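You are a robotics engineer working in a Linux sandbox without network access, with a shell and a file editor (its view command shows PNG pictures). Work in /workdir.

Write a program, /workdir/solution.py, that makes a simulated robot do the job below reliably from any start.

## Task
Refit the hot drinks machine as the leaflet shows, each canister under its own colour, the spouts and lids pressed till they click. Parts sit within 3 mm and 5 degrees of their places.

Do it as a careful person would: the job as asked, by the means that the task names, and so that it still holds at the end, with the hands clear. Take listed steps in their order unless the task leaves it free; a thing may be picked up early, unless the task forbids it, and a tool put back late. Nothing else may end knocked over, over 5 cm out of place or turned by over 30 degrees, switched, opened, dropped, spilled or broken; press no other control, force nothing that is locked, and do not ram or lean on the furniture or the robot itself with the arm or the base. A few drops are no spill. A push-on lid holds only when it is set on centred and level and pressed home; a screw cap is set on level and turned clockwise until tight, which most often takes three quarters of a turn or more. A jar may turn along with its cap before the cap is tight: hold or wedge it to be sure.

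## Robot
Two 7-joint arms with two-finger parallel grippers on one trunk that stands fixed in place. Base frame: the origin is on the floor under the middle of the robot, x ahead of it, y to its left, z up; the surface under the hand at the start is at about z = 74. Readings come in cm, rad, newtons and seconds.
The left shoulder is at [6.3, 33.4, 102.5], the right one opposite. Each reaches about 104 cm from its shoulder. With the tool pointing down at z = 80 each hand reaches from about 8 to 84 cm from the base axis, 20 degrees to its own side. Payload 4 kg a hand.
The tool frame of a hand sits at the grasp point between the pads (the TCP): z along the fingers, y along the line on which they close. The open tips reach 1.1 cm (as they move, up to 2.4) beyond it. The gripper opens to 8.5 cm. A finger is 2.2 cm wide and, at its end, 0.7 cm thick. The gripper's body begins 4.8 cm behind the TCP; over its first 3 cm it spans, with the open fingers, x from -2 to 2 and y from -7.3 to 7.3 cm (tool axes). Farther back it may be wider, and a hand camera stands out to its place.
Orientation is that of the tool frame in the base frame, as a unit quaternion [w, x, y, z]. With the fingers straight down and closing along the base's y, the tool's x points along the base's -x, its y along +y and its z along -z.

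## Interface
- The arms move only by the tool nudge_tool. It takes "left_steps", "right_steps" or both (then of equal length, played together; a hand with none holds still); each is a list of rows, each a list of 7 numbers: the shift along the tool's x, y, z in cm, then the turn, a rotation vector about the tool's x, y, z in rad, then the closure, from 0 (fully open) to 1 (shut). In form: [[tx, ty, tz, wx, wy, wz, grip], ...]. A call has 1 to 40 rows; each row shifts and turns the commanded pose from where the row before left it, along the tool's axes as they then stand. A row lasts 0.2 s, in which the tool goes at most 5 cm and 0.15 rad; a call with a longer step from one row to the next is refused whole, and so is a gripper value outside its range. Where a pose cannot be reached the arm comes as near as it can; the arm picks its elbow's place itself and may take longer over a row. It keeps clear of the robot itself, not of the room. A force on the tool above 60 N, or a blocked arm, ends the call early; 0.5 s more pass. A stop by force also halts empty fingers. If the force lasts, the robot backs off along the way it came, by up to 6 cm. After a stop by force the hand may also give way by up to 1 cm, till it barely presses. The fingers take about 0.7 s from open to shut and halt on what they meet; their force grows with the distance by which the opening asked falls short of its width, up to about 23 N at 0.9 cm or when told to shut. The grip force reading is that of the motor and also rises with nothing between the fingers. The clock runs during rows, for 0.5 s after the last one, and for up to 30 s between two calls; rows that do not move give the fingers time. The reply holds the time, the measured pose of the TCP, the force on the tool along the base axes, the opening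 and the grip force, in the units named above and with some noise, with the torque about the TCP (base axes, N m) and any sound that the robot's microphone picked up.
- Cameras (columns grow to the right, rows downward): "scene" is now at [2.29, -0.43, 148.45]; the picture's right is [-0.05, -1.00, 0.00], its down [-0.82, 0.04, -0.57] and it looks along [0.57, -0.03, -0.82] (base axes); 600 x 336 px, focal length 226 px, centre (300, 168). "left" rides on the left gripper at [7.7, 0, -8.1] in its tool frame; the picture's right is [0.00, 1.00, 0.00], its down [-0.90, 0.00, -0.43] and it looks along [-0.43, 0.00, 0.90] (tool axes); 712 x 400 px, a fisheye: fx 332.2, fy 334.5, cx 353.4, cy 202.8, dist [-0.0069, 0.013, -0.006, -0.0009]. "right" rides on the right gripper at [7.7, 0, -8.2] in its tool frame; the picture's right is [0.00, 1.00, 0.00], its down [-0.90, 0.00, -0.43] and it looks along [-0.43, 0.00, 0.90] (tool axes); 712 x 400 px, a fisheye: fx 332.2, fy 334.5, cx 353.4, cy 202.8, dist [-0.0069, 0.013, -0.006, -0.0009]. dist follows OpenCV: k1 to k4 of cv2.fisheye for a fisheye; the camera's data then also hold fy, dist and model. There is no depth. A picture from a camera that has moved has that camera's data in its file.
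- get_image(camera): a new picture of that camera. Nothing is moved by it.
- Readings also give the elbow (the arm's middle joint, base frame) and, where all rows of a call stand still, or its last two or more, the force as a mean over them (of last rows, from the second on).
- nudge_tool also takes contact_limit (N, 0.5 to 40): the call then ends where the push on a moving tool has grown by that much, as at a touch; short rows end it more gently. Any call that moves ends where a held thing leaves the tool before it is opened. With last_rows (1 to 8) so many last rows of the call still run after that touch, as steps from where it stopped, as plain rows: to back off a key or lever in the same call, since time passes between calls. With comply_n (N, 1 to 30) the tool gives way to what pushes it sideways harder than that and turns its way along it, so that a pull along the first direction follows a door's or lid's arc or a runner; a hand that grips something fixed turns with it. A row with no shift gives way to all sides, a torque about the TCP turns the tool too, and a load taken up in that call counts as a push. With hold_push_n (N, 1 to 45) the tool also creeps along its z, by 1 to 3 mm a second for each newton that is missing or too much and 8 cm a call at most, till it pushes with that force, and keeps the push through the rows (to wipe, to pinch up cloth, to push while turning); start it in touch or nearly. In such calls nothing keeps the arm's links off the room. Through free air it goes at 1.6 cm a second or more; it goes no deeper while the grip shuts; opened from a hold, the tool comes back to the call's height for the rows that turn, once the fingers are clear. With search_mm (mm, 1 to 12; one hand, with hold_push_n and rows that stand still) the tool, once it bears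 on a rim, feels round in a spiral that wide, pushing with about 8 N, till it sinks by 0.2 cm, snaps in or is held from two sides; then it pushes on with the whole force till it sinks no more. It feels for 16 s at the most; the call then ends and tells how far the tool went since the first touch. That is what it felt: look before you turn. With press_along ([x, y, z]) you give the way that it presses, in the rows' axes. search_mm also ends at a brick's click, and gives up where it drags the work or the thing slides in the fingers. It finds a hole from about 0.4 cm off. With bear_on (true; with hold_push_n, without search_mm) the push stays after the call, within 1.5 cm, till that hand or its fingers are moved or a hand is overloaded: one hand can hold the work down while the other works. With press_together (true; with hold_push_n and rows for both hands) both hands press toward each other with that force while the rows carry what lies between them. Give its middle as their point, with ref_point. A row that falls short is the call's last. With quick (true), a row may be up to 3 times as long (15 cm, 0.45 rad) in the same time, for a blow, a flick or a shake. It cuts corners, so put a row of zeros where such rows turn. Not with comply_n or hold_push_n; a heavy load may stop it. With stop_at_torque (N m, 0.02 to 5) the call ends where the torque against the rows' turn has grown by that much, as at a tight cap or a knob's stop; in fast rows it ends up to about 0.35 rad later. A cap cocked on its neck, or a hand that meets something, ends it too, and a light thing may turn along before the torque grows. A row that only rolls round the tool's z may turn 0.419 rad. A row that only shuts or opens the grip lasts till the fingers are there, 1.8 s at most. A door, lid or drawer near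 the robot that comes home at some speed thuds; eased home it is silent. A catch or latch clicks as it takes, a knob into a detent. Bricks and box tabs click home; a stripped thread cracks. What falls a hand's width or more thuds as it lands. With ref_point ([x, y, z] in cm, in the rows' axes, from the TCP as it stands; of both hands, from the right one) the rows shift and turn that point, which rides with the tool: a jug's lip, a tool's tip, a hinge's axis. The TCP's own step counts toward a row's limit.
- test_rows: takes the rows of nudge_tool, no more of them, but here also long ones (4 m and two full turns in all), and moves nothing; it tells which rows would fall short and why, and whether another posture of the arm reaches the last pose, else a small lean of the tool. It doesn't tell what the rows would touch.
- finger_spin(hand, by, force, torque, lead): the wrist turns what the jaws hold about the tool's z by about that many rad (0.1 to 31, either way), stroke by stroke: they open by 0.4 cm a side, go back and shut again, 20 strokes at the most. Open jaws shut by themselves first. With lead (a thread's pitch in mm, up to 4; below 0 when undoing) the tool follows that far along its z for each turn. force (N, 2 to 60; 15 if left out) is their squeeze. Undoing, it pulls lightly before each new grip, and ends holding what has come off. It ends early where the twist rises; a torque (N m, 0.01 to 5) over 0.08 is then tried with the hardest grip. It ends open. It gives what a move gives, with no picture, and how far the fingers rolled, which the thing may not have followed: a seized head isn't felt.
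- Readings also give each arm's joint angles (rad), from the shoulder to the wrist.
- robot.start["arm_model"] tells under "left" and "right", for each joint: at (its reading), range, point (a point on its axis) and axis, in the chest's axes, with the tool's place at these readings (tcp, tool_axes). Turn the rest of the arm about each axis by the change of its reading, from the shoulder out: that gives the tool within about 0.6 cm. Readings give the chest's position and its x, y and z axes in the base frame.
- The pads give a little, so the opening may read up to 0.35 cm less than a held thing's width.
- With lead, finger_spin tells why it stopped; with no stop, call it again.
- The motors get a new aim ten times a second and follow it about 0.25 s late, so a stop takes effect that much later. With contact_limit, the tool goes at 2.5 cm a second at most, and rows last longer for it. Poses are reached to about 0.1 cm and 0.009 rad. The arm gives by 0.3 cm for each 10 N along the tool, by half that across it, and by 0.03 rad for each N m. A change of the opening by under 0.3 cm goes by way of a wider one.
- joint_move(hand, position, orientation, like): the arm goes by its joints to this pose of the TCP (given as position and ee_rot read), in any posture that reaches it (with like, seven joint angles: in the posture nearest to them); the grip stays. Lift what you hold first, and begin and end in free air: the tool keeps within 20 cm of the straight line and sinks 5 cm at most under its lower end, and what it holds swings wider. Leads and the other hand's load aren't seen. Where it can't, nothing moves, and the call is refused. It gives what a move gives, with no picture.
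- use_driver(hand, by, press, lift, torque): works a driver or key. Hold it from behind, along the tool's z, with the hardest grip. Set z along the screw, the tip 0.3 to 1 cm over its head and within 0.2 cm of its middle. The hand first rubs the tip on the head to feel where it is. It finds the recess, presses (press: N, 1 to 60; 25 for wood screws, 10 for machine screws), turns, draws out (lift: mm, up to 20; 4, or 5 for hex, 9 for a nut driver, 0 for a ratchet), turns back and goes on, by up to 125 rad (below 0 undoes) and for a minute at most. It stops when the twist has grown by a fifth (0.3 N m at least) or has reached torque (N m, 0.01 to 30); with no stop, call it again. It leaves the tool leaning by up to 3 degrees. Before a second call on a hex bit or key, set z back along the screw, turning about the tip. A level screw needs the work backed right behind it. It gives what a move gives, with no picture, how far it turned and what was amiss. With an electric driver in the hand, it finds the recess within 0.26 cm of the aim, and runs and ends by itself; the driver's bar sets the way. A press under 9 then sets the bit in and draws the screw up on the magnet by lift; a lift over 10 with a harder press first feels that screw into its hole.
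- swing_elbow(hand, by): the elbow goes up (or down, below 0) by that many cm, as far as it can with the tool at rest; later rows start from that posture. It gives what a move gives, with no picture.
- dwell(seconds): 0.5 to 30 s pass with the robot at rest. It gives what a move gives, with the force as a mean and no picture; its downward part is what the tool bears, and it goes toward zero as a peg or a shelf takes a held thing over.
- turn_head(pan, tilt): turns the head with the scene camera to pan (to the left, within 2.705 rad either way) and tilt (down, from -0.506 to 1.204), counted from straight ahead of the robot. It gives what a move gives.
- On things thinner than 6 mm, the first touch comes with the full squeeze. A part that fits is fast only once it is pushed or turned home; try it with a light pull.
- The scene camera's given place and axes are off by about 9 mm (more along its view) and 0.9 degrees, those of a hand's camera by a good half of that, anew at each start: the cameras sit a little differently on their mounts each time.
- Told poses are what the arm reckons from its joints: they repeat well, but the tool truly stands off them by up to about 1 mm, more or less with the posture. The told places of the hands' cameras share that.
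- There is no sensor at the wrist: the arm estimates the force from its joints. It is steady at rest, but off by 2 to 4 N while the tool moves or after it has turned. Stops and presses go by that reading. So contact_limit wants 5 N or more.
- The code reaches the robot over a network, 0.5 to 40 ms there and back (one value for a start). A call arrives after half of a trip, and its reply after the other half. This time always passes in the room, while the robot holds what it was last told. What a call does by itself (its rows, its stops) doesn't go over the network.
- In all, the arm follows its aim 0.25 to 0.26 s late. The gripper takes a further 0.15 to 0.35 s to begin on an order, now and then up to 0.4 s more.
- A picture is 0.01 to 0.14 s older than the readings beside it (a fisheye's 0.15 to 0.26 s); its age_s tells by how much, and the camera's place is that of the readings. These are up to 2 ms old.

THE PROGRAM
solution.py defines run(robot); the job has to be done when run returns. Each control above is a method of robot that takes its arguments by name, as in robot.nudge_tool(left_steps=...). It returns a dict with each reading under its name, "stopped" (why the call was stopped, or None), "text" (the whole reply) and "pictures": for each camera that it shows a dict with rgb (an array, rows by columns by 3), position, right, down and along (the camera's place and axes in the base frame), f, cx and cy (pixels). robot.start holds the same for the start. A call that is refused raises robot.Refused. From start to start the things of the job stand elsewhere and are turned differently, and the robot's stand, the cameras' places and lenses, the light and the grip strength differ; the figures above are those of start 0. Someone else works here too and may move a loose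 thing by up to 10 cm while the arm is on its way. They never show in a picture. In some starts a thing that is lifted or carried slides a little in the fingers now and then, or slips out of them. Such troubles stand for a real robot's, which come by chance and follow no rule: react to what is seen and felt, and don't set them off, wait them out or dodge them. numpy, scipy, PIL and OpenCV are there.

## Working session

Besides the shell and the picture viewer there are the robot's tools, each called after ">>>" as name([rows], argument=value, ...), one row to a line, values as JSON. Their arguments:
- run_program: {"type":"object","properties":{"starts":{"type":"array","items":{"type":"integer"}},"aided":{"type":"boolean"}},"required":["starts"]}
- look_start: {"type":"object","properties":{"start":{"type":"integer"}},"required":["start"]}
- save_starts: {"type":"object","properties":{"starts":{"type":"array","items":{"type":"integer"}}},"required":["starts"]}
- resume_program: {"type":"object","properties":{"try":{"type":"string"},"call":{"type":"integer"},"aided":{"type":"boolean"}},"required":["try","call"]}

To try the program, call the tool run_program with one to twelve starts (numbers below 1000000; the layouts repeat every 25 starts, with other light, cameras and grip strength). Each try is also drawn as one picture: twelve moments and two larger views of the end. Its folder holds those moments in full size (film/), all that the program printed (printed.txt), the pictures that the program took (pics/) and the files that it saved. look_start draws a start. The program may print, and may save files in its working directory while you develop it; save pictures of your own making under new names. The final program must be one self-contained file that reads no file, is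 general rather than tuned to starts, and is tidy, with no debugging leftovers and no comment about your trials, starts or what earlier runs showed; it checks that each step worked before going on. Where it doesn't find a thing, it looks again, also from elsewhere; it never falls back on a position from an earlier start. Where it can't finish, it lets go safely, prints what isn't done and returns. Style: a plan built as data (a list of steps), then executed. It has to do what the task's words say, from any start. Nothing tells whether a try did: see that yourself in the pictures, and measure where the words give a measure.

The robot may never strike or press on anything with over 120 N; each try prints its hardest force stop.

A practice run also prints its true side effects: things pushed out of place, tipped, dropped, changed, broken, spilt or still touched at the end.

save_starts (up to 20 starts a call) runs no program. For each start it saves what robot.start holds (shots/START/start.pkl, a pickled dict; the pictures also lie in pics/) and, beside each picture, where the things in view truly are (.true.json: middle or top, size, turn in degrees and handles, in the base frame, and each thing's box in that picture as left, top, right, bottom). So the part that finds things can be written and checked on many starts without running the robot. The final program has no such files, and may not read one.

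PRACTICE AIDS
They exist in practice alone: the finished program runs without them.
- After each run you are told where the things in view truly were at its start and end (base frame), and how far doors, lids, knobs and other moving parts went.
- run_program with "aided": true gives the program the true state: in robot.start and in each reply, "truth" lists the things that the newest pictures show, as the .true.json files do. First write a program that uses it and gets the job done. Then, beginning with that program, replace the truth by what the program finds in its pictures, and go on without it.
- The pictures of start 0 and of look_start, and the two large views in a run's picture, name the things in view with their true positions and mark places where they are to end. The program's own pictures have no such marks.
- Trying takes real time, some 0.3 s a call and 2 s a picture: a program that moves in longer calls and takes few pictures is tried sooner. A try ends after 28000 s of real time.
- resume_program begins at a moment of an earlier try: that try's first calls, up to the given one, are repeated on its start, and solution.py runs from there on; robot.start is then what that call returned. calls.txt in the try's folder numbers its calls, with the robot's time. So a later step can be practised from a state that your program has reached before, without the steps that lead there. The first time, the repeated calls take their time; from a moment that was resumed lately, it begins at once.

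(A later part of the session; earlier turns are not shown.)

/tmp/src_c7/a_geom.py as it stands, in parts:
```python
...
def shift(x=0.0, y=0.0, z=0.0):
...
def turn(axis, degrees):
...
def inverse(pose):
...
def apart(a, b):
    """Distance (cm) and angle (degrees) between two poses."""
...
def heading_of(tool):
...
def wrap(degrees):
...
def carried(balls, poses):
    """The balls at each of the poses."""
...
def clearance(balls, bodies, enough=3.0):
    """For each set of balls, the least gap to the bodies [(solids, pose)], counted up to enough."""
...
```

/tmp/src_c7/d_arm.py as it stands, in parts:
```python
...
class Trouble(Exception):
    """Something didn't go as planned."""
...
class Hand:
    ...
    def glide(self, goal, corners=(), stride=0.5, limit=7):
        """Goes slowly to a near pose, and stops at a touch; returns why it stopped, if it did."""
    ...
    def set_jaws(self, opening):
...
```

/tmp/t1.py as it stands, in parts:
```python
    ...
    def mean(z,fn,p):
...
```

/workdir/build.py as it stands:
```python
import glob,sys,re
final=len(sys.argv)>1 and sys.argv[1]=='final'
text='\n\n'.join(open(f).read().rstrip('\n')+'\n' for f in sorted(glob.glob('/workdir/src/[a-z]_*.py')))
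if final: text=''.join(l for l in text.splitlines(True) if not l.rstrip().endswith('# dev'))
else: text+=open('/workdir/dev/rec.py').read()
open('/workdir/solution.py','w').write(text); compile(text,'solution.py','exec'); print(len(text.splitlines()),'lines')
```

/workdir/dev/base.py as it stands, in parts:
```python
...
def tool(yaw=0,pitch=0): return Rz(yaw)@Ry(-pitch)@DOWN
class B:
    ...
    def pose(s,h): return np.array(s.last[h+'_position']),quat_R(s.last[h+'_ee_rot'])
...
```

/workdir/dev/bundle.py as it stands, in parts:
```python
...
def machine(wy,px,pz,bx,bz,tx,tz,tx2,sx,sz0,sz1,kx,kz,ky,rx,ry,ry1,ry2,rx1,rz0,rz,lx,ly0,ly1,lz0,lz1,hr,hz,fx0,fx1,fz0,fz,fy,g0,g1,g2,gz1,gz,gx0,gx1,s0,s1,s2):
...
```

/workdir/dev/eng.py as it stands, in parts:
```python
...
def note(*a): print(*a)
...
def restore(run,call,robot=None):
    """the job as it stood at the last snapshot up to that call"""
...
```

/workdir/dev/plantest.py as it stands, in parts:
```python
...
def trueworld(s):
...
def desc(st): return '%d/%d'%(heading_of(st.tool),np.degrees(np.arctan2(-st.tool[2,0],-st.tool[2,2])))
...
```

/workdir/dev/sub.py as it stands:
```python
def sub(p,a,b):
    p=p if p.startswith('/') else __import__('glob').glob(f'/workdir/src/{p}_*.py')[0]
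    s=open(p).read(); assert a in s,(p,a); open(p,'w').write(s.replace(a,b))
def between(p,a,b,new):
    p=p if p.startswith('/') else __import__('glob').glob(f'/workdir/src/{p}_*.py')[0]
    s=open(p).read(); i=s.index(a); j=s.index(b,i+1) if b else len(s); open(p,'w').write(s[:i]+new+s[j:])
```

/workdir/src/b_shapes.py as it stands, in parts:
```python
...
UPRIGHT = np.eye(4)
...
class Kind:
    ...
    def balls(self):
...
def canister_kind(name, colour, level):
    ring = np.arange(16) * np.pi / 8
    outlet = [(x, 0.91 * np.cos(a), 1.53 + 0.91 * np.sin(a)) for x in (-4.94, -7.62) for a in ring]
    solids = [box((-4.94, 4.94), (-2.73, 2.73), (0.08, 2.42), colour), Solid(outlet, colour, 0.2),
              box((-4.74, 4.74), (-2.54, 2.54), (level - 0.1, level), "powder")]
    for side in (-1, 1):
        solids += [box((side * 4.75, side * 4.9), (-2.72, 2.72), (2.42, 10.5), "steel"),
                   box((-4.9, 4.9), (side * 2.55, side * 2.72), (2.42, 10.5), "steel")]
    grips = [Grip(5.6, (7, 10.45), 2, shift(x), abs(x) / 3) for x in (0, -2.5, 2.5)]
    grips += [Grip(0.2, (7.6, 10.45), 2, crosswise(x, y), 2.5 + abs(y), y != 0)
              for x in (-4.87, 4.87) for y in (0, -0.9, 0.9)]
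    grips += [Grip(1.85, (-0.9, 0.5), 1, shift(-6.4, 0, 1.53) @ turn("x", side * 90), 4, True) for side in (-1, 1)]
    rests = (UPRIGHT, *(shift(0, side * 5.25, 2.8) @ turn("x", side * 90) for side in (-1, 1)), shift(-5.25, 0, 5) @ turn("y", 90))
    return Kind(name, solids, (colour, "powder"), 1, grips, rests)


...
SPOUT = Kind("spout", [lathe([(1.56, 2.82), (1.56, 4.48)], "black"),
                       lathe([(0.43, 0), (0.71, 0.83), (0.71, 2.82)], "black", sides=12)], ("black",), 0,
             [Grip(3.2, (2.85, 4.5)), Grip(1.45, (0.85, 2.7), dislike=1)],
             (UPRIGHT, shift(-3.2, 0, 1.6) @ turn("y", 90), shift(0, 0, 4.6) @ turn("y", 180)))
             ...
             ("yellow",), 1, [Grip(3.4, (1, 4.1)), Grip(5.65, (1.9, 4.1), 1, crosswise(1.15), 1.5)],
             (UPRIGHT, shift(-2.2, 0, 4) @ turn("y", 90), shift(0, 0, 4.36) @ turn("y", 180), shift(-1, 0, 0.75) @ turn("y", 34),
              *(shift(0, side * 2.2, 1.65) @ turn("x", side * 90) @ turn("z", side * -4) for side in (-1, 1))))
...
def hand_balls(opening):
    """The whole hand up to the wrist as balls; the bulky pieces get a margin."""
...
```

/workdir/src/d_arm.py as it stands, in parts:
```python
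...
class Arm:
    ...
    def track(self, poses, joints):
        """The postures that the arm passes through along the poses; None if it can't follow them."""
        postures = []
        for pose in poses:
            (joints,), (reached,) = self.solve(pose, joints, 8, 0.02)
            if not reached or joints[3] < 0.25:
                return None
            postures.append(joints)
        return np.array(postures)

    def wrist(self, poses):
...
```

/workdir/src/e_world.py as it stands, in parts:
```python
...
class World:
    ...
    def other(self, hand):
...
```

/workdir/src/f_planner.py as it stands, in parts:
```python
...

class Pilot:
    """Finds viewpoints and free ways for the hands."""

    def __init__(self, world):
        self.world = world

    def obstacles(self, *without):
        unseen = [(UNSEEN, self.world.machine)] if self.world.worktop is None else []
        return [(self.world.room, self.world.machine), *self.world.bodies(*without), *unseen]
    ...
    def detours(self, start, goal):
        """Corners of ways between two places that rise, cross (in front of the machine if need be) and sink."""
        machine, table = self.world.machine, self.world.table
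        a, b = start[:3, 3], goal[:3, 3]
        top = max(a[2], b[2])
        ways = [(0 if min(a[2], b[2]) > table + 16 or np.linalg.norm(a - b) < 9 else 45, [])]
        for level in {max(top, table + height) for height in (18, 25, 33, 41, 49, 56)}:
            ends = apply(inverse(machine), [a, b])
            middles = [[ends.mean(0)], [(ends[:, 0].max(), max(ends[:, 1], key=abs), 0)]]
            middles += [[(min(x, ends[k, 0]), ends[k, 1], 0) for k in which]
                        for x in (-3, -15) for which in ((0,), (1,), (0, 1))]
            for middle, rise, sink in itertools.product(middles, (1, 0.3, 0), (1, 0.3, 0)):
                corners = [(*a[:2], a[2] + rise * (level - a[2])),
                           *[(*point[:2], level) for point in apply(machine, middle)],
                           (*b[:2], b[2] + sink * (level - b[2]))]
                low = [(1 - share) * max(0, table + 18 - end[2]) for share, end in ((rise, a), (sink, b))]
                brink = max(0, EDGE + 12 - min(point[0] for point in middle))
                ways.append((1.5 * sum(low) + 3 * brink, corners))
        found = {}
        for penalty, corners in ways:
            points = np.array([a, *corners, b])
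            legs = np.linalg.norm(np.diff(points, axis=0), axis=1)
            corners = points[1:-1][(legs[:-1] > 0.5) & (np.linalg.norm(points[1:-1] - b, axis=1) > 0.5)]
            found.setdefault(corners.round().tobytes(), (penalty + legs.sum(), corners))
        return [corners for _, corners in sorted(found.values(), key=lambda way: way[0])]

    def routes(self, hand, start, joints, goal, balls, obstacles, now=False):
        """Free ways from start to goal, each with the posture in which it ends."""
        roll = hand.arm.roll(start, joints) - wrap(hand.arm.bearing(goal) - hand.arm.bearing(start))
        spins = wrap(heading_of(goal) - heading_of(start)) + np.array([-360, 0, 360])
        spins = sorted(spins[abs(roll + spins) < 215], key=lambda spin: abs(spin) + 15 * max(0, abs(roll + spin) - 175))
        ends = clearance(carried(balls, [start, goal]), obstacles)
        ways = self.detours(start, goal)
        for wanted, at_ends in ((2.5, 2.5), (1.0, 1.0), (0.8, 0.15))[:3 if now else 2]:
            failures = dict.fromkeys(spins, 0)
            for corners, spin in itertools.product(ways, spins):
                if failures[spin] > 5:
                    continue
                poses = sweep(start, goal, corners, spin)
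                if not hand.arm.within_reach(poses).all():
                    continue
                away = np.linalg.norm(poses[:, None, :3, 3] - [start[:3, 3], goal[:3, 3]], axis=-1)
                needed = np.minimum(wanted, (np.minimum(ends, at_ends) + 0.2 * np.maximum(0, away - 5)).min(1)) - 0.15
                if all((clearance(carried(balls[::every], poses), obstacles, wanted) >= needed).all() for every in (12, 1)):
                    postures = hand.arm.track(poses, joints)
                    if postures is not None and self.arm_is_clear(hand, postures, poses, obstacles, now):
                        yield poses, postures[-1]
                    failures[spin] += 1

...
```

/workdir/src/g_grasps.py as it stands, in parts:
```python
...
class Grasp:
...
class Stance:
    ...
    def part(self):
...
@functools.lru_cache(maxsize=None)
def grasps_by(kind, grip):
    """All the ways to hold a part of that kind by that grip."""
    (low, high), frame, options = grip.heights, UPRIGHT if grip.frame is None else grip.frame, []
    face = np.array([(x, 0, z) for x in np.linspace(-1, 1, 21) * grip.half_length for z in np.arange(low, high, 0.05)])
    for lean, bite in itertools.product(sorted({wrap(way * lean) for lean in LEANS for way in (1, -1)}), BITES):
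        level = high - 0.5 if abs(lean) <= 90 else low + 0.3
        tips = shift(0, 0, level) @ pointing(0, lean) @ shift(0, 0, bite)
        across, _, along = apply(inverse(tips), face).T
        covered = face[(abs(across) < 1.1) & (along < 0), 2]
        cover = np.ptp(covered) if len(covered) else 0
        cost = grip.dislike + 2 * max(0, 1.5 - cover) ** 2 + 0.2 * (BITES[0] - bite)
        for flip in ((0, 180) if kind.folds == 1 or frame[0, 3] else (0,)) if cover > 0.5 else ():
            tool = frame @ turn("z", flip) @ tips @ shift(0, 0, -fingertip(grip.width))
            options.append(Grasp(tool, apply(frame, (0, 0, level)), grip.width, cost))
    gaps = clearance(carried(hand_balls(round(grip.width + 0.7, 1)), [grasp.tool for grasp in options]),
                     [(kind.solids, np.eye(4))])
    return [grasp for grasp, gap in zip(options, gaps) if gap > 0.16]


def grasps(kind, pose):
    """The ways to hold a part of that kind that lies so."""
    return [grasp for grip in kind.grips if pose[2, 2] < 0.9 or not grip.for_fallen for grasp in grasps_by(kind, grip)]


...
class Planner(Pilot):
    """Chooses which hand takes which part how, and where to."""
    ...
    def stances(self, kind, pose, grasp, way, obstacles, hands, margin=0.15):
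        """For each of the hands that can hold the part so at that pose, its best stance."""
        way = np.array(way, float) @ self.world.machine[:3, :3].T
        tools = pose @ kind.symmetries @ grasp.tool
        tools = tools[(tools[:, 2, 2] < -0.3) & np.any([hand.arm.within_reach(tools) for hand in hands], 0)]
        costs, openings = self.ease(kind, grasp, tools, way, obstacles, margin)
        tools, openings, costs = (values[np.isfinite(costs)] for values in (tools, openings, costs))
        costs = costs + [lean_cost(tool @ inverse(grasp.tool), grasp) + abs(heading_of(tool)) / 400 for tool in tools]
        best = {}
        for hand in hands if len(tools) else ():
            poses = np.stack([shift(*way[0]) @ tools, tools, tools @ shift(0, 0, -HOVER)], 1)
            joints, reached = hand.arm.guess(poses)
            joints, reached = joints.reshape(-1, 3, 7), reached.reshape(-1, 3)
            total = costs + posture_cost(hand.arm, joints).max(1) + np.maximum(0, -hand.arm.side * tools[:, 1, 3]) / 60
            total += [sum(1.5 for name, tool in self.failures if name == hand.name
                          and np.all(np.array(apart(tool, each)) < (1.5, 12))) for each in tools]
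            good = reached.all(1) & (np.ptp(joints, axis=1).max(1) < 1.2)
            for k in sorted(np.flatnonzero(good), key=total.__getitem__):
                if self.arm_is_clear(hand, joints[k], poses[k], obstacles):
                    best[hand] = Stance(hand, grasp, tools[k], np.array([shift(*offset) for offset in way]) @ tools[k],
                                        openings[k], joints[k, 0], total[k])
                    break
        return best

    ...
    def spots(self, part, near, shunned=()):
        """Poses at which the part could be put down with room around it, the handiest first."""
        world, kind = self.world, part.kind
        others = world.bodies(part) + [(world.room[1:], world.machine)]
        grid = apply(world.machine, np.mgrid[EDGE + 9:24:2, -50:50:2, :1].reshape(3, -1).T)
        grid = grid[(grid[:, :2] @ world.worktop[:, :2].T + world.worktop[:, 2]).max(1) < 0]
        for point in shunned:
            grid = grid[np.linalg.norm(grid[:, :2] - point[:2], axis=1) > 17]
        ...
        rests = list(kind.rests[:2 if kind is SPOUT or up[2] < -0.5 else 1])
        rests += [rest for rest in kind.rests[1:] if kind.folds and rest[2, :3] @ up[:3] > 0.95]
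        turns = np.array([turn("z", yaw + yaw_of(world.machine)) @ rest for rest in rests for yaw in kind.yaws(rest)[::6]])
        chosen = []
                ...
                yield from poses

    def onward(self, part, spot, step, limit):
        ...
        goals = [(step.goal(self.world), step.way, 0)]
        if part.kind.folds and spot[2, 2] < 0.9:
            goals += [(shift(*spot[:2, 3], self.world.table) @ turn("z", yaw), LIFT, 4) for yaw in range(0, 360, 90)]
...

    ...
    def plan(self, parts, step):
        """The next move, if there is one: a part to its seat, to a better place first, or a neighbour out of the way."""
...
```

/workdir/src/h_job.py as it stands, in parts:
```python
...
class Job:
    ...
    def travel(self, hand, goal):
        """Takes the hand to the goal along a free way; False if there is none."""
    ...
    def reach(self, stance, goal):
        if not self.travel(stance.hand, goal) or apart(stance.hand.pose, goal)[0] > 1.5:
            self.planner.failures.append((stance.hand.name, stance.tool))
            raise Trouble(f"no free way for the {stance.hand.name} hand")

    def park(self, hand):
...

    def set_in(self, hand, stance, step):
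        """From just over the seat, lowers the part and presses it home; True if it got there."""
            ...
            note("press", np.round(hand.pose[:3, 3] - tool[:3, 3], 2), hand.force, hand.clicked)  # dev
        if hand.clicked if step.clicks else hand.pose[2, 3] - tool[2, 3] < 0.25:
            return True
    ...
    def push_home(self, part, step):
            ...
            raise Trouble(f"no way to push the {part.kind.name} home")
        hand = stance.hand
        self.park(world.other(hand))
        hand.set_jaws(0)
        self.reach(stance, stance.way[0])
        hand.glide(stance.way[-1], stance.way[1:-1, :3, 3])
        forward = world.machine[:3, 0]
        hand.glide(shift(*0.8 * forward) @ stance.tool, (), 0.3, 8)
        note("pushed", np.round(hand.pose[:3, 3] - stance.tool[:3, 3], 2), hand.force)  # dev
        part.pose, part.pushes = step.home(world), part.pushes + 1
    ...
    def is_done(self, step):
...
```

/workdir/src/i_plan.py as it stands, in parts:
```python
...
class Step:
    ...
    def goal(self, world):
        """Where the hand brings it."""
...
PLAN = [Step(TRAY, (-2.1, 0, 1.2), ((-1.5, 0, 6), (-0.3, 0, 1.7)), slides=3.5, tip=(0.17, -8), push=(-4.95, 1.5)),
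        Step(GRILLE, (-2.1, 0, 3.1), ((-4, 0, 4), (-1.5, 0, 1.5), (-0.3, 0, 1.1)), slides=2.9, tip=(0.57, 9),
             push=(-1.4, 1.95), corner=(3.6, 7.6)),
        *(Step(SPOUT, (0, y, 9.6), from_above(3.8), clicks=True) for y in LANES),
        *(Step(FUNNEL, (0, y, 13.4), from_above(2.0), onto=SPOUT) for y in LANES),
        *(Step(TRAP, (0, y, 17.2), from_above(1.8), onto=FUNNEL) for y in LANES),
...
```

View /tmp/v.png

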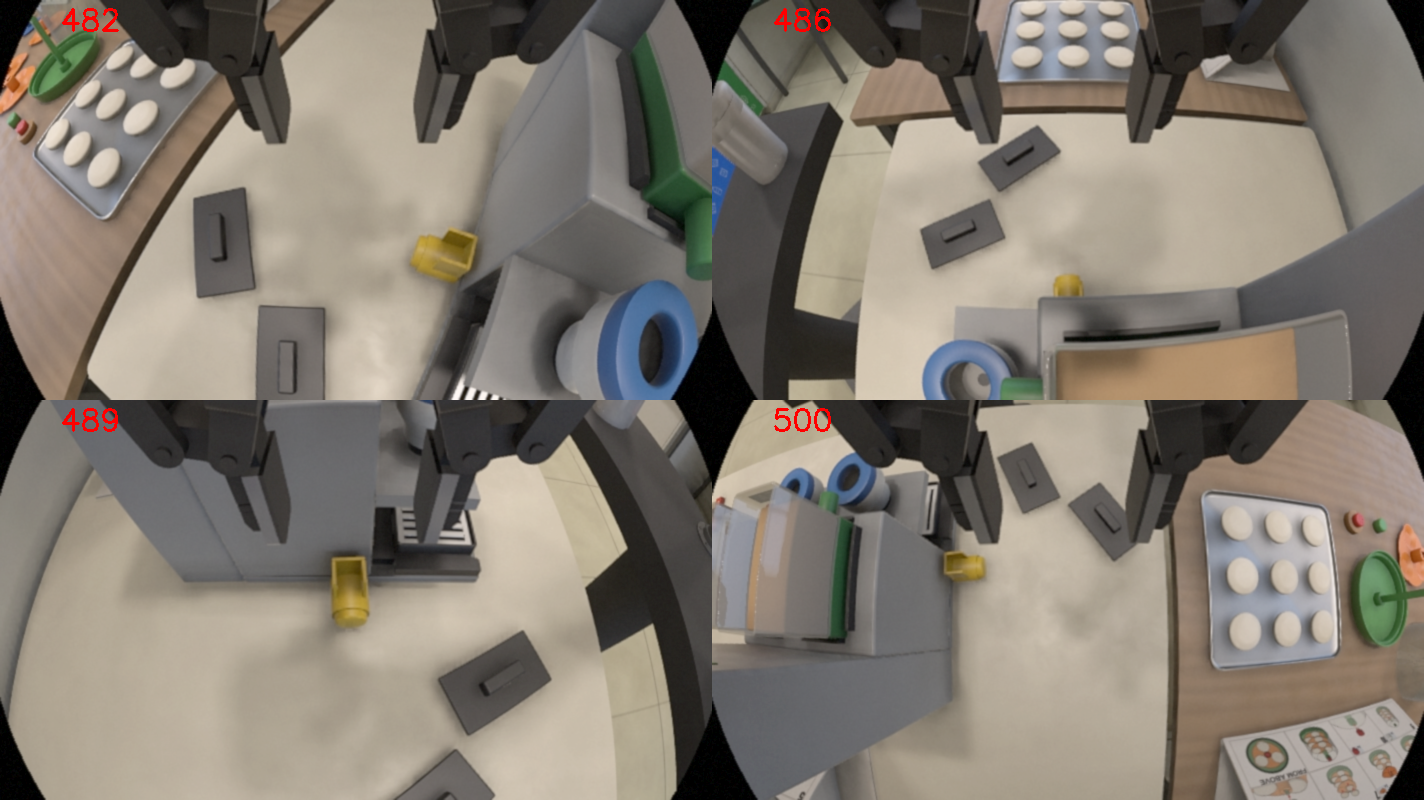

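```bash
cd /workdir; cp -r src /tmp/src_c8; cat > /tmp/e.py <<'EOF'
from sub import *
# 1 slack for fallen parts
sub('g','''def grasps_by(kind, grip):
    """All the ways to hold a part of that kind by that grip."""''','''def grasps_by(kind, grip, slack):
    """All the ways to hold a part of that kind by that grip, if the fingers may be off to a side by the slack."""''')
sub('g','''    gaps = clearance(carried(hand_balls(round(grip.width + 0.7, 1)), [grasp.tool for grasp in options]),
                     [(kind.solids, np.eye(4))])
    return''','''    balls, tools = hand_balls(round(grip.width + 0.7, 1)), np.array([grasp.tool for grasp in options])
    gaps = np.min([clearance(carried(balls, tools @ shift(x)), [(kind.solids, UPRIGHT)]) for x in {-slack, slack}], 0)
    return''')
sub('g','''    return [grasp for grip in kind.grips if pose[2, 2] < 0.9 or not grip.for_fallen for grasp in grasps_by(kind, grip)]''',
'''    fallen = pose[2, 2] < 0.9
    return [grasp for grip in kind.grips if fallen or not grip.for_fallen
            for grasp in grasps_by(kind, grip, 0.25 * fallen)]''')
# 2
sub('g','sum(1.5 for name','sum(3 for name')
# 3
sub('g','''        rests += [rest for rest in kind.rests[1:] if kind.folds and rest[2, :3] @ up[:3] > 0.95]
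''','''        rests += [rest for rest in kind.rests[len(rests):] if (rest @ kind.symmetries)[:, 2, :3].dot(up[:3]).max() > 0.95]
''')
sub('g','if part.kind.folds and spot[2, 2] < 0.9:','if part.kind is not SPOUT and spot[2, 2] < 0.9:')
# 4
between('b','             (UPRIGHT, shift(-2.2, 0, 4) @','LID =','''             (UPRIGHT, shift(-2.2, 0, 4) @ turn("y", 90), shift(2.2, 0, 1.65) @ turn("y", -90),
              shift(0, 0, 4.36) @ turn("y", 180), shift(-1, 0, 0.75) @ turn("y", 34),
              *(shift(0, side * 2.2, 1.65) @ turn("x", side * 90) @ turn("z", side * -4) for side in (-1, 1))))
''')
# 5
sub('d','''        """The postures that the arm passes through along the poses; None if it can't follow them."""
        postures = []
''','''        """The postures that the arm passes through along the poses; None if it can't, or if its wrist turns over."""
        postures, first = [], joints
''')
sub('d','''        return np.array(postures)
''','''        before, after = (abs(posture[4]) > (2.3 if posture[5] > 0 else 1.4) for posture in (first, joints))
        return None if after and not before else np.array(postures)
''')
sub('h','''        if not self.travel(stance.hand, goal) or apart(stance.hand.pose, goal)[0] > 1.5:
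            self.planner.failures.append((stance.hand.name, stance.tool))
            raise Trouble(f"no free way for the {stance.hand.name} hand")
''','''        hand = stance.hand
        if not self.travel(hand, goal) and not hand.load:
            self.park(hand)
            self.travel(hand, goal)
        if np.any(np.array(apart(hand.pose, goal)) > (1.5, 10)):
            self.planner.failures.append((hand.name, stance.tool))
            raise Trouble(f"no free way for the {hand.name} hand")
''')
# 6
sub('h','''        if hand.clicked if step.clicks else''','''        if step.clicks and not hand.clicked and hand.pose[2, 3] - tool[2, 3] < 0.3:
            self.grip_higher(hand, stance.opening)
            hand.glide(shift(0, 0, -1.0) @ hand.pose, (), 0.1, 14)
            note("again", np.round(hand.pose[:3, 3] - tool[:3, 3], 2), hand.force, hand.clicked)  # dev
        if hand.clicked if step.clicks else''')
sub('h','''    def set_in(self''','''    def grip_higher(self, hand, opening):
        """Takes a part that stands in its seat a little higher up, so that the fingertips have room below."""
        grasp, before = hand.grasp, hand.pose
        hand.set_jaws(opening)
        hand.glide(shift(0, 0, 0.35) @ before, stride=0.2)
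        hand.set_jaws(0)
        hand.grasp = Grasp(grasp.tool @ inverse(before) @ hand.pose, grasp.point, grasp.width)

    def set_in(self''')
# 7
sub('f','''    def routes(self, hand, start, joints, goal, balls, obstacles, now=False):''','''    def low_ways(self, start, goal, balls):
        """Corners of ways that keep a load just above the loose parts around it, and rise as late as they can."""
        a, b = start[:3, 3], goal[:3, 3]
        tops = [carried(part.kind.balls, part.pose)[0, :, 2].max() for part in self.world.loose
                if min(np.linalg.norm(part.pose[:2, 3] - point[:2]) for point in (a, (a + b) / 2)) < 26]
        level = a[2] + max(0, max(tops, default=0) + 1.5 - carried(balls, start)[0, :, 2].min())
        ways = []
        for share, extra in itertools.product((1, 0.8, 0.65, 0.5, 0.35), (0, 7)):
            foot, top = a[:2] + share * (b - a)[:2], max(level, b[2]) + extra
            points = np.array([a, (*a[:2], level), (*foot, level), (*foot, top), (*b[:2], top), b])
            ways.append(turning_points(points))
        return ways

    def routes(self, hand, start, joints, goal, balls, obstacles, now=False):''')
sub('f','''        ways = self.detours(start, goal)
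''','''        ways = self.detours(start, goal)
        if now and hand.load:
            ways = self.low_ways(start, goal, balls) + ways
''')
sub('f','''            legs = np.linalg.norm(np.diff(points, axis=0), axis=1)
            corners = points[1:-1][(legs[:-1] > 0.5) & (np.linalg.norm(points[1:-1] - b, axis=1) > 0.5)]
            found.setdefault(corners.round().tobytes(), (penalty + legs.sum(), corners))
''','''            corners, length = turning_points(points), np.linalg.norm(np.diff(points, axis=0), axis=1).sum()
            found.setdefault(corners.round().tobytes(), (penalty + length, corners))
''')
sub('f','''class Pilot:''','''def turning_points(points):
    """The points of a way that lie between its ends, without repeats."""
    inner = points[1:-1]
    return inner[(np.linalg.norm(inner - points[:-2], axis=1) > 0.5) & (np.linalg.norm(inner - points[-1], axis=1) > 0.5)]


class Pilot:''')
EOF
dev/py /tmp/e.py; python3 build.py; cat > dev/lowtest.py <<'EOF'
from plantest import *
def run2(s):
    W=trueworld(s); P=Planner(W); out=[f'{s}:']; t0=time.time()
    for step in PLAN:
        for k in range(4):
            parts=[p for p in W.loose if p.kind is step.kind]
            m=P.plan(parts,step)
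            if m is None: out.append(f'FAIL({step.kind.name})'); parts[0].pose=step.goal(W); parts[0].step=step; break
            h=m.pick.hand; o=W.other(h); o.joints=o.parked; h.load,h.grasp,h.opening=m.part,m.pick.grasp,m.pick.grasp.width; m.part.pose=None; t=time.time()
            r=next(P.routes(h,m.pick.way[0],m.pick.joints,m.place.way[0],h.balls(),P.obstacles(),now=True),None); h.load=None
            if r is None: out.append('NOROUTE')
            else:
                z=(r[0]@inverse(m.pick.grasp.tool))[:,2,3]-74; out.append('%s %d%%/%d'%(m.part.kind.name[:3],100*(z<13.5).mean(),len(z))+(' %.0fs'%(time.time()-t) if time.time()-t>3 else ''))
            m.part.pose=m.place.part
            if m.final: m.part.step=step; m.part.pose=m.part.pose if not step.slides else W.machine@shift(*step.seat); break
    return ' '.join(out)+f' [{time.time()-t0:.0f}s]'
if __name__=='__main__':
    from multiprocessing import Pool
    for o in Pool(2).imap(run2,[int(a) for a in sys.argv[1:]] or range(25)): print(o,flush=True)
EOF
dev/py lowtest.py 0 2 3 6 9 10 11 12
```

```text
1993 lines
0: dri 100%/27 gri 100%/2 spo 12%/49 spo 48%/49 fun 16%/12 fun 8%/12 ste 14%/14 ste 5%/39 tea 13%/23 cof 3%/27 chu 31%/22 chu 2%/37 lid 30%/23 lid 8%/23 [28s]
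2: dri 100%/25 gri 100%/3 spo 5%/17 spo 2%/43 fun 30%/20 fun 21%/14 ste 18%/11 ste 38%/13 tea 3%/28 cof 8%/50 chu 42%/35 chu 6%/15 lid 6%/32 lid 31%/19 [31s]
3: dri 100%/31 gri 100%/3 spo 33%/18 spo 7%/14 fun 33%/33 fun 25%/16 ste 15%/13 ste 11%/17 tea 18%/11 cof 13%/22 chu 11%/9 chu 15%/39 lid 11%/17 lid 31%/22 [23s]
6: dri 100%/6 gri 100%/3 spo 31%/19 spo 2%/40 fun 41%/17 fun 13%/15 ste 18%/11 ste 38%/13 tea 17%/47 cof 7%/26 chu 44%/25 chu 31%/41 lid 5%/34 lid 10%/19 [18s]
9: dri 100%/8 gri 100%/3 spo 2%/49 spo 100%/9 spo 2%/48 fun 33%/56 fun 46%/56 ste 3%/51 ste 4%/45 tea 100%/43 tea 2%/46 cof 100%/30 cof 2%/39 chu 29%/17 chu 28%/14 lid 14%/14 lid 11%/17 [189s]
10: dri 100%/7 gri 100%/3 spo 12%/16 spo 7%/13 fun 25%/12 fun 25%/12 ste 23%/13 ste 46%/15 tea 16%/30 tea 16%/12 cof 9%/21 chu 33%/45 chu 33%/18 lid 8%/25 lid 10%/19 [89s]
11: dri 100%/26 gri 100%/2 spo 11%/9 spo 33%/36 spo 33%/9 fun 34%/55 fun 16%/12 ste 10%/49 ste 13%/15 tea 18%/11 cof 100%/31 cof 5%/35 chu 34%/44 chu 14%/35 lid 14%/14 lid 100%/42 lid 10%/19 [96s]
12: dri 100%/27 gri 100%/4 spo 4%/50 spo 100%/5 spo 8%/12 fun 15%/13 fun 33%/54 ste 36%/52 ste 18%/11 tea 23%/13 cof 13%/23 chu 33%/27 chu 18%/11 lid 8%/24 lid 11%/17 [37s]
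```

```bash
cd /workdir; wc -l solution.py; tail -3 solution.py; diff -r /tmp/src_c8 src | grep -c '^[<>]'; sed -n '/def low_ways/,/def better_posture/p' src/f_planner.py; ls runs | tail -3; pgrep -af "python.*test"
```

```text
1993 solution.py
        if not isinstance(r, dict) or not r.get('pictures'): return r
        return {**r, 'pictures': {c: {**p, 'rgb': cv2.imencode('.png', np.asarray(p['rgb'], np.uint8))[1]} for c, p in r['pictures'].items()}}
    _pickle.dump((pack(robot.start), [(n, k, pack(r)) for n, k, r in rec.log]), open('log.pkl', 'wb'))
76
    def low_ways(self, start, goal, balls):
        """Corners of ways that keep a load just above the loose parts around it, and rise as late as they can."""
        a, b = start[:3, 3], goal[:3, 3]
        tops = [carried(part.kind.balls, part.pose)[0, :, 2].max() for part in self.world.loose
                if min(np.linalg.norm(part.pose[:2, 3] - point[:2]) for point in (a, (a + b) / 2)) < 26]
        level = a[2] + max(0, max(tops, default=0) + 1.5 - carried(balls, start)[0, :, 2].min())
        ways = []
        for share, extra in itertools.product((1, 0.8, 0.65, 0.5, 0.35), (0, 7)):
            foot, top = a[:2] + share * (b - a)[:2], max(level, b[2]) + extra
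            points = np.array([a, (*a[:2], level), (*foot, level), (*foot, top), (*b[:2], top), b])
            ways.append(turning_points(points))
        return ways

    def routes(self, hand, start, joints, goal, balls, obstacles, now=False):
        """Free ways from start to goal, each with the posture in which it ends."""
        roll = hand.arm.roll(start, joints) - wrap(hand.arm.bearing(goal) - hand.arm.bearing(start))
        spins = wrap(heading_of(goal) - heading_of(start)) + np.array([-360, 0, 360])
        spins = sorted(spins[abs(roll + spins) < 215], key=lambda spin: abs(spin) + 15 * max(0, abs(roll + spin) - 175))
        ends = clearance(carried(balls, [start, goal]), obstacles)
        ways = self.detours(start, goal)
        if now and hand.load:
            ways = self.low_ways(start, goal, balls) + ways
        for wanted, at_ends in ((2.5, 2.5), (1.0, 1.0), (0.8, 0.15))[:3 if now else 2]:
            failures = dict.fromkeys(spins, 0)
            for corners, spin in itertools.product(ways, spins):
                if failures[spin] > 5:
                    continue
                poses = sweep(start, goal, corners, spin)
                if not hand.arm.within_reach(poses).all():
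                    continue
                away = np.linalg.norm(poses[:, None, :3, 3] - [start[:3, 3], goal[:3, 3]], axis=-1)
                needed = np.minimum(wanted, (np.minimum(ends, at_ends) + 0.2 * np.maximum(0, away - 5)).min(1)) - 0.15
                if all((clearance(carried(balls[::every], poses), obstacles, wanted) >= needed).all() for every in (12, 1)):
                    postures = hand.arm.track(poses, joints)
                    if postures is not None and self.arm_is_clear(hand, postures, poses, obstacles, now):
                        yield poses, postures[-1]
                    failures[spin] += 1

    def better_posture(self, hand, balls, obstacles):
018_start36
018_start38
018_start44
```

```bash
cd /workdir; cat > dev/t4.py <<'EOF'
from plantest import *
for s in (0,3,6):
    W=trueworld(s); P=Planner(W)
    for step in PLAN:
        parts=[p for p in W.loose if p.kind is step.kind]; m=P.plan(parts,step)
        h=m.pick.hand; o=W.other(h); o.joints=o.parked; h.load,h.grasp,h.opening=m.part,m.pick.grasp,m.pick.grasp.width; m.part.pose=None
        a,b=m.pick.way[0],m.place.way[0]; r=next(P.routes(h,a,m.pick.joints,b,h.balls(),P.obstacles(),now=True),None)
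        L=P.low_ways(a,b,h.balls()); h.load=None; Z=(r[0]@inverse(m.pick.grasp.tool))[:,2,3]-74
        print(s,m.part.kind.name[:6],'dist %.0f'%np.linalg.norm((a-b)[:2,3]),'spin %.0f'%wrap(heading_of(b)-heading_of(a)),'lift %.0f'%(L[0][0][2]-a[2,3]),np.round(Z[::max(1,len(Z)//10)]).astype(int))
        m.part.pose=m.place.part; m.part.step=step
EOF
dev/py t4.py
```

```text
0 drip t dist 24 spin 178 lift 0 [6 6 6 6 6 6 6 6 6 6 6 6 7 7]
0 grille dist 8 spin -1 lift 6 [7 8]
0 spout dist 45 spin -24 lift 0 [ 8 12 15 18 20 19 19 19 19 19 18 18 17]
0 spout dist 35 spin -26 lift 0 [ 6  6  6  6  6  6 14 17 17 17 17 17 17]
0 funnel dist 24 spin 21 lift 6 [ 9 13 16 19 19 19 19 19 19 19 19 19]
0 funnel dist 24 spin 24 lift 0 [10 14 17 21 21 21 21 21 21 21 21 19]
0 steam  dist 36 spin 26 lift 0 [ 9 13 16 20 23 23 23 23 23 23 23 23 23 23]
0 steam  dist 11 spin -111 lift 0 [ 9 20 23 23 23 23 23 23 23 23 23 23 23]
0 tea ca dist 16 spin -163 lift 6 [ 8 13 17 21 26 26 26 26 26 26 26 26]
0 coffee dist 27 spin 178 lift 0 [10 15 18 21 24 27 30 31 30 29 28 27 26 26]
0 chute dist 25 spin -87 lift 0 [ 6  6  6 13 21 28 32 32 32 32 29]
0 chute dist 18 spin 129 lift 0 [10 21 25 25 25 25 25 25 25 25 25 25 25]
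0 lid dist 32 spin 106 lift 0 [ 6  6  6 13 21 28 35 35 35 35 35 35]
0 lid dist 42 spin 8 lift 0 [ 9 15 19 24 28 33 35 35 35 35 35 35]
3 drip t dist 34 spin -145 lift 0 [6 6 6 6 6 6 6 6 6 7 7]
3 grille dist 5 spin -6 lift 0 [7 7 8]
3 spout dist 41 spin 23 lift 0 [ 6  6  6  6 10 13 17 21 24 24 24 24 24 24 24 24 21 17]
3 spout dist 28 spin 53 lift 0 [10 14 17 17 17 17 17 17 17 17 17 17 17 17]
3 funnel dist 43 spin 176 lift 0 [ 6  6  6  9 20 26 26 26 26 26 26]
3 funnel dist 11 spin -92 lift 0 [ 8 10 12 13 15 16 18 19 19 19 19 19 19 19 19 19]
3 steam  dist 28 spin 32 lift 0 [ 9 13 16 20 23 23 23 23 23 23 23 23 23]
3 steam  dist 10 spin -88 lift 0 [ 9 13 16 20 23 23 23 23 23 23 23 23 23 23 23 23 23]
3 tea ca dist 14 spin 24 lift 6 [ 9 12 14 17 20 23 26 26 26 26 26]
3 coffee dist 36 spin 42 lift 0 [ 8 13 17 21 26 26 26 26 26 26 26]
3 chute dist 16 spin -23 lift 0 [10 14 17 21 25 25 25 25 25]
3 chute dist 28 spin -87 lift 0 [ 9 13 14 15 16 17 19 20 21 22 23 25 25]
3 lid dist 30 spin 101 lift 0 [ 9 12 15 18 21 24 27 29 32 35 35 35 35 35 35 35 35]
3 lid dist 47 spin 95 lift 0 [ 6  6  6 13 21 28 35 35 35 35 35]
6 drip t dist 17 spin 1 lift 0 [6 6 6 6 7 7]
6 grille dist 4 spin 13 lift 0 [7 7 8]
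6 spout dist 43 spin 25 lift 0 [ 6  6  6  6 10 13 17 21 24 24 24 24 24 24 24 24 24 21 17]
6 spout dist 16 spin -91 lift 0 [10 17 17 17 17 17 17 17 17 17]
6 funnel dist 46 spin 25 lift 0 [ 6  6  6  6  6  9 13 16 19 19 19 19 19 19 19 19 19]
6 funnel dist 12 spin -78 lift 0 [ 9 13 16 19 19 19 19 19 19 19 19 19 19 19 19]
6 steam  dist 22 spin -28 lift 0 [ 9 13 16 20 23 23 23 23 23 23 23]
6 steam  dist 27 spin 19 lift 0 [ 6  6  6  9 13 16 20 23 23 23 23 23 23]
6 tea ca dist 15 spin 18 lift 6 [ 7 10 14 17 20 24 26 26 26 26 26 26]
6 coffee dist 37 spin -151 lift 0 [10 17 24 32 39 39 39 39 39 39 39 34 28]
6 chute dist 32 spin 137 lift 0 [ 6  6  6  6  6 10 17 25 25 25 25 25 25]
6 chute dist 41 spin 126 lift 0 [ 6  6  6 13 28 32 32 32 32 32 25]
6 lid dist 19 spin 171 lift 0 [10 21 32 35 35 35 35 35 35 35 35 35]
6 lid dist 35 spin -107 lift 0 [ 9 12 15 17 20 22 25 28 30 33 35 35 35 35 35 35 35 35 35]
```

```bash
cd /workdir; cp /tmp/src_c8/f_planner.py src/f_planner.py; python3 build.py; cat > dev/t5.py <<'EOF'
from plantest import *
def go(a):
    run,call=a.split(':'); J=restore(run,int(call)); W,P=J.world,J.planner; P.failures=[]; t0=time.time()
    step=next(s for s in PLAN if not J.is_done(s)); out=[a]
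    for n in range(4):
        parts=[p for p in W.loose if p.kind is step.kind]; m=P.plan(parts,step)
        if m is None: out.append('FAIL'); break
        out.append(f"{m.part.kind.name} {m.pick.hand.name} {desc(m.pick)}>{desc(m.place)} w{m.pick.grasp.width} c{m.cost:.0f} up{m.place.part[2,2]:.1f};"); m.part.pose=m.place.part
        if m.final: break
    return ' '.join(out)+f' [{time.time()-t0:.0f}s]'
if __name__=='__main__':
    from multiprocessing import Pool
    for o in Pool(2).imap(go,sys.argv[1:]): print(o,flush=True)
EOF
dev/py t5.py 018_start29:245 018_start25:347 018_start27:320 018_start44:385 018_start31:195 018_start44:66
```

```text
1973 lines
018_start29:245 funnel right -113/-16>-60/-16 w5.65 c2 up0.3; funnel right 115/-28>0/43 w5.65 c3 up1.0; [18s]
018_start25:347 FAIL [13s]
018_start27:320 FAIL [7s]
018_start44:385 coffee canister right 43/16>179/16 w1.85 c7 up0.0; coffee canister right -90/-51>89/38 w0.2 c6 up1.0; [56s]
018_start31:195 spout right 119/-51>0/38 w3.2 c4 up1.0; [1s]
018_start44:66 funnel right -87/-2>59/-2 w5.65 c1 up0.3; drip tray right -80/0>89/0 w0.3 c2 up1.0; [6s]
```

```bash
cd /workdir; cat > /tmp/e.py <<'EOF'
from sub import *
sub('b','shift(-6.4, 0, 1.53)','shift(-6.6, 0, 1.53)')
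EOF
dev/py /tmp/e.py; dev/py t5.py 018_start27:320 018_start44:385 018_start25:347; timeout 500 dev/py falltest.py 4 tea_canister1 coffee_canister2 tea_canister3
```

```text
018_start27:320 tea canister left -94/0>59/0 w1.85 c7 up0.0; tea canister left -30/45>89/-44 w0.2 c7 up1.0; [66s]
018_start44:385 coffee canister right 43/7>179/7 w1.85 c6 up0.0; coffee canister right -90/-51>89/38 w0.2 c6 up1.0; [55s]
018_start25:347 FAIL [11s]
tea ca1 L17 [10. 18.] y-136:  44/-8>0/-8 w1.85 c5;  -90/-51>89/38 w0.2 c6; [97s]
tea ca1 L7 [ 4. 19.] y-104:  76/-8>-60/-8 w1.85 c5;  -150/-51>89/38 w0.2 c6; [33s]
tea ca1 L18 [25. 22.] y91: coffee canister -24/7>0/7 w5.6 c1;  -178/-57>-150/31 w0.2 c7;  119/7>0/7 w5.6 c2; [40s]
tea ca1 L23 [13. 16.] y179:  -1/-15>0/-15 w1.85 c7;  -90/-46>89/43 w0.2 c7; [67s]
coffee2 L2 [19. 28.] y177:  176/7>59/7 w1.85 c5;  -30/-51>-90/38 w0.2 c6;  0/0>0/0 w5.6 c0; [78s]
coffee2 L2 [19. 18.] y-68:  112/-8>-120/-8 w1.85 c5;  -30/-51>-90/38 w0.2 c6;  0/0>0/0 w5.6 c0; [80s]
coffee2 L24 [20. 19.] y84: FAIL [6s]
coffee2 L4 [ 9. 21.] y69: FAIL [7s]
tea ca3 L15 [ 7. 17.] y12:  102/-19>89/-19 w1.85 c6;  180/19>180/-70 w5.6 c7; [120s]
tea ca3 L14 [ 8. 20.] y6:  -84/-20>89/-20 w1.85 c7;  180/-46>0/43 w5.6 c4; [27s]
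tea ca3 L23 [ 8. 16.] y-75:  -75/20>180/20 w5.6 c3;  0/45>180/-44 w5.6 c4; [130s]
tea ca3 L9 [ 9. 17.] y108:  -71/40>180/-49 w5.6 c4; [1s]
```

```bash
cd /workdir; dev/py verdict.py 014 015 017 018 | grep seated | cut -c1-200; grep -h "inspect chute" runs/01[578]*/notes.txt | sed 's/.*ERR//' | awk '{print $5}' | sort -n | uniq -c | tr '\n' ' '; dev/py calls.py 018_start27 452 600 chute | grep img | cut -c1-120 | uniq -f1 | head -20
```

```text
014_start25 seated 14 [] moves 16 felt 1 slid 5 real 1277 s, sim 754 s, calls 399 
014_start29 seated 14 [] moves 18 felt 1 slid 1 real 1493 s, sim 922 s, calls 419 
014_start30 seated 14 [] moves 16 felt 1 slid 1 real 1447 s, sim 898 s, calls 423 
014_start31 seated 3 [] moves 3 felt 0 slid 0 real 806 s, sim 486 s, calls 220 
014_start32 seated 14 [] moves 18 felt 0 slid 0 real 1519 s, sim 940 s, calls 452 
014_start33 seated 14 [] moves 16 felt 1 slid 0 real 1364 s, sim 828 s, calls 388 
014_start43 seated 14 [] moves 18 felt 0 slid 0 real 1479 s, sim 921 s, calls 421 
014_start44 seated 0 [] moves 1 felt 0 slid 1 real 614 s, sim 352 s, calls 176 
015_start26 seated 14 [] moves 19 felt 1 slid 0 real 1192 s, sim 966 s, calls 434 
015_start27 seated 14 [] moves 16 felt 1 slid 1 real 916 s, sim 764 s, calls 379 
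015_start34 seated 3 [] moves 8 felt 0 slid 0 real 751 s, sim 525 s, calls 223 
015_start35 seated 14 [] moves 16 felt 1 slid 0 real 963 s, sim 772 s, calls 381 
015_start36 seated 14 [] moves 17 felt 1 slid 0 real 1105 s, sim 891 s, calls 414 
015_start37 seated 14 [] moves 18 felt 1 slid 2 real 880 s, sim 725 s, calls 389 
015_start38 seated 14 [] moves 14 felt 2 slid 3 real 894 s, sim 752 s, calls 360 
015_start39 seated 8 [] moves 11 felt 0 slid 0 real 2041 s, sim 1753 s, calls 681 
015_start40 seated 14 [] moves 16 felt 0 slid 0 real 1058 s, sim 791 s, calls 387 
015_start42 seated 8 [] moves 11 felt 1 slid 2 real 2449 s, sim 2244 s, calls 786 
015_start46 seated 14 [] moves 16 felt 0 slid 1 real 1047 s, sim 854 s, calls 412 
015_start69 seated 14 [] moves 20 felt 0 slid 0 real 1045 s, sim 906 s, calls 435 
017_start34 seated 14 [] moves 18 felt 1 slid 1 real 1164 s, sim 986 s, calls 438 
017_start39 seated 14 [] moves 15 felt 0 slid 1 real 952 s, sim 811 s, calls 375 
017_start41 seated 14 [] moves 14 felt 1 slid 1 real 849 s, sim 742 s, calls 357 
017_start42 seated 14 [] moves 16 felt 1 slid 0 real 938 s, sim 805 s, calls 377 
018_start25 seated 8 [] moves 21 felt 0 slid 1 real 1345 s, sim 1022 s, calls 423 
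018_start27 seated 13 ['powder chute0 [-0.1 -0.   0. ] tilt0'] moves 23 felt 0 slid 0 real 1896 s, sim 1546 s, calls 652 
018_start29 seated 5 [] moves 7 felt 1 slid 0 real 846 s, sim 834 s, calls 358 
018_start31 seated 14 [] moves 30 felt 5 slid 0 real 1490 s, sim 1397 s, calls 695 
018_start33 seated 14 [] moves 23 felt 1 slid 0 real 1503 s, sim 1192 s, calls 539 
018_start36 seated 3 [] moves 5 felt 0 slid 0 real 2408 s, sim 1872 s, calls 654 
018_start38 seated 14 [] moves 18 felt 0 slid 1 real 938 s, sim 885 s, calls 429 
018_start44 seated 10 [] moves 18 felt 1 slid 0 real 1585 s, sim 1323 s, calls 549 
      2 -2      10 -1      10 -0       8 0       3 1       1 2 452 img [([42.9, 19.4, 101.5], 0, -87.0), ([41.6, 36.9, 75.9], 34, 142.0)]
454 img [([43.0, 19.4, 97.2], 0, -87.0), ([41.6, 36.9, 75.9], 34, 142.0)]
458 img [([42.9, 19.4, 94.5], 0, -86.0), ([41.6, 36.9, 75.9], 34, 142.0)]
530 img [([42.9, 19.4, 94.5], 0, -86.0), ([41.7, 36.9, 75.9], 34, 141.0)]
534 img [([42.9, 19.4, 94.5], 0, -86.0), ([40.1, -6.8, 82.7], 96, 90.0)]
539 img [([42.9, 19.4, 94.5], 0, -86.0), ([46.3, -6.8, 76.2], 0, 89.0)]
546 img [([42.9, 19.4, 94.5], 0, -86.0), ([46.3, -6.9, 76.2], 0, 88.0)]
550 img [([42.9, 19.4, 94.5], 0, -86.0), ([42.9, 10.6, 101.3], 1, -93.0)]
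552 img [([42.9, 19.4, 94.5], 0, -86.0), ([43.1, 10.6, 97.3], 0, -93.0)]
556 img [([42.9, 19.4, 94.5], 0, -86.0), ([43.1, 10.6, 94.5], 0, -91.0)]
```

```bash
cd /workdir; python3 build.py final; awk 'length>120{print FILENAME": "FNR": "length}' solution.py | wc -l; awk 'length>120' solution.py; python3 -m pyflakes solution.py 2>&1 | head; python3 build.py
```

```text
17
    rests = (UPRIGHT, *(shift(0, side * 5.25, 2.8) @ turn("x", side * 90) for side in (-1, 1)), shift(-5.25, 0, 5) @ turn("y", 90))
                          np.full(keep.sum(), solid.paint, "U8"), np.c_[np.full(keep.sum(), number), np.flatnonzero(keep)]))
                sums[1:] += weight * slopes(np.log(cv2.remap(view.rgb, pixels, None, cv2.INTER_LINEAR) + np.float32(12)), paint)
        self.told = inverse(self.pose) @ placed(picture["position"], [picture[axis] for axis in ("right", "down", "along")])
                                            orientation=np.roll(Rotation.from_matrix(pose[:3, :3]).as_quat(), 1).tolist()))
            nested = any(part.kind is HOLDER and part.pose is not None and HOLDER.encloses(inverse(part.pose) @ pose, SPOUT)
                pose, share, count = max(((self.perch if raised else self.settle)(kind, place @ turn("z", yaw) @ rest, views)
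            chart = Chart(views, *np.c_[middle[:2] - reach, middle[:2] + reach], self.table + height, self.bodies(), bias)
                if all((clearance(carried(balls[::every], poses), obstacles, wanted) >= needed).all() for every in (12, 1)):
        rests += [rest for rest in kind.rests[len(rests):] if (rest @ kind.symmetries)[:, 2, :3].dot(up[:3]).max() > 0.95]
        turns = np.array([turn("z", yaw + yaw_of(world.machine)) @ rest for rest in rests for yaw in kind.yaws(rest)[::6]])
        """The best move of a part to a free spot, with its cost; given a step, to a spot from which it can be fitted."""
        """The next move, if there is one: a part to its seat, to a better place first, or a neighbour out of the way."""
                                                          self.can_hold(part, part.pose, ways[part], others[:count]))), 0)
                view = self.look(hand, *apply(machine, mirror * [eye, target]), yaw_of(machine) + heading * hand.arm.side)
        pose, share, count = refine(part.kind.solids, pose, [view], (0.1, 0.2, 0, 0, 0, 0.04 * (len(part.kind.yaws(pose)) > 1)),
            pose, share, count = refine(base.kind.solids, base.pose, [view], (0.05, 0.1, 0, 0, 0, 0.01 * bool(base.kind.folds)),
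python3.13: No module named pyflakes
1973 linesTraceback (most recent call last):
  File "/workdir/build.py", line 6, in <module>
    open('/workdir/solution.py','w').write(text); compile(text,'solution.py','exec'); print(len(text.splitlines()),'lines')
                                                  ~~~~~~~^^^^^^^^^^^^^^^^^^^^^^^^^^^
  File "solution.py", line 1696
    hand.glide(stance.way[0] @ inverse(stance.grasp.tool) @ hand.grasp.tool, stance.way[:0:-1, :3, 3], limit=12)
    ^^^^
IndentationError: expected an indented block after 'except' statement on line 1695
```

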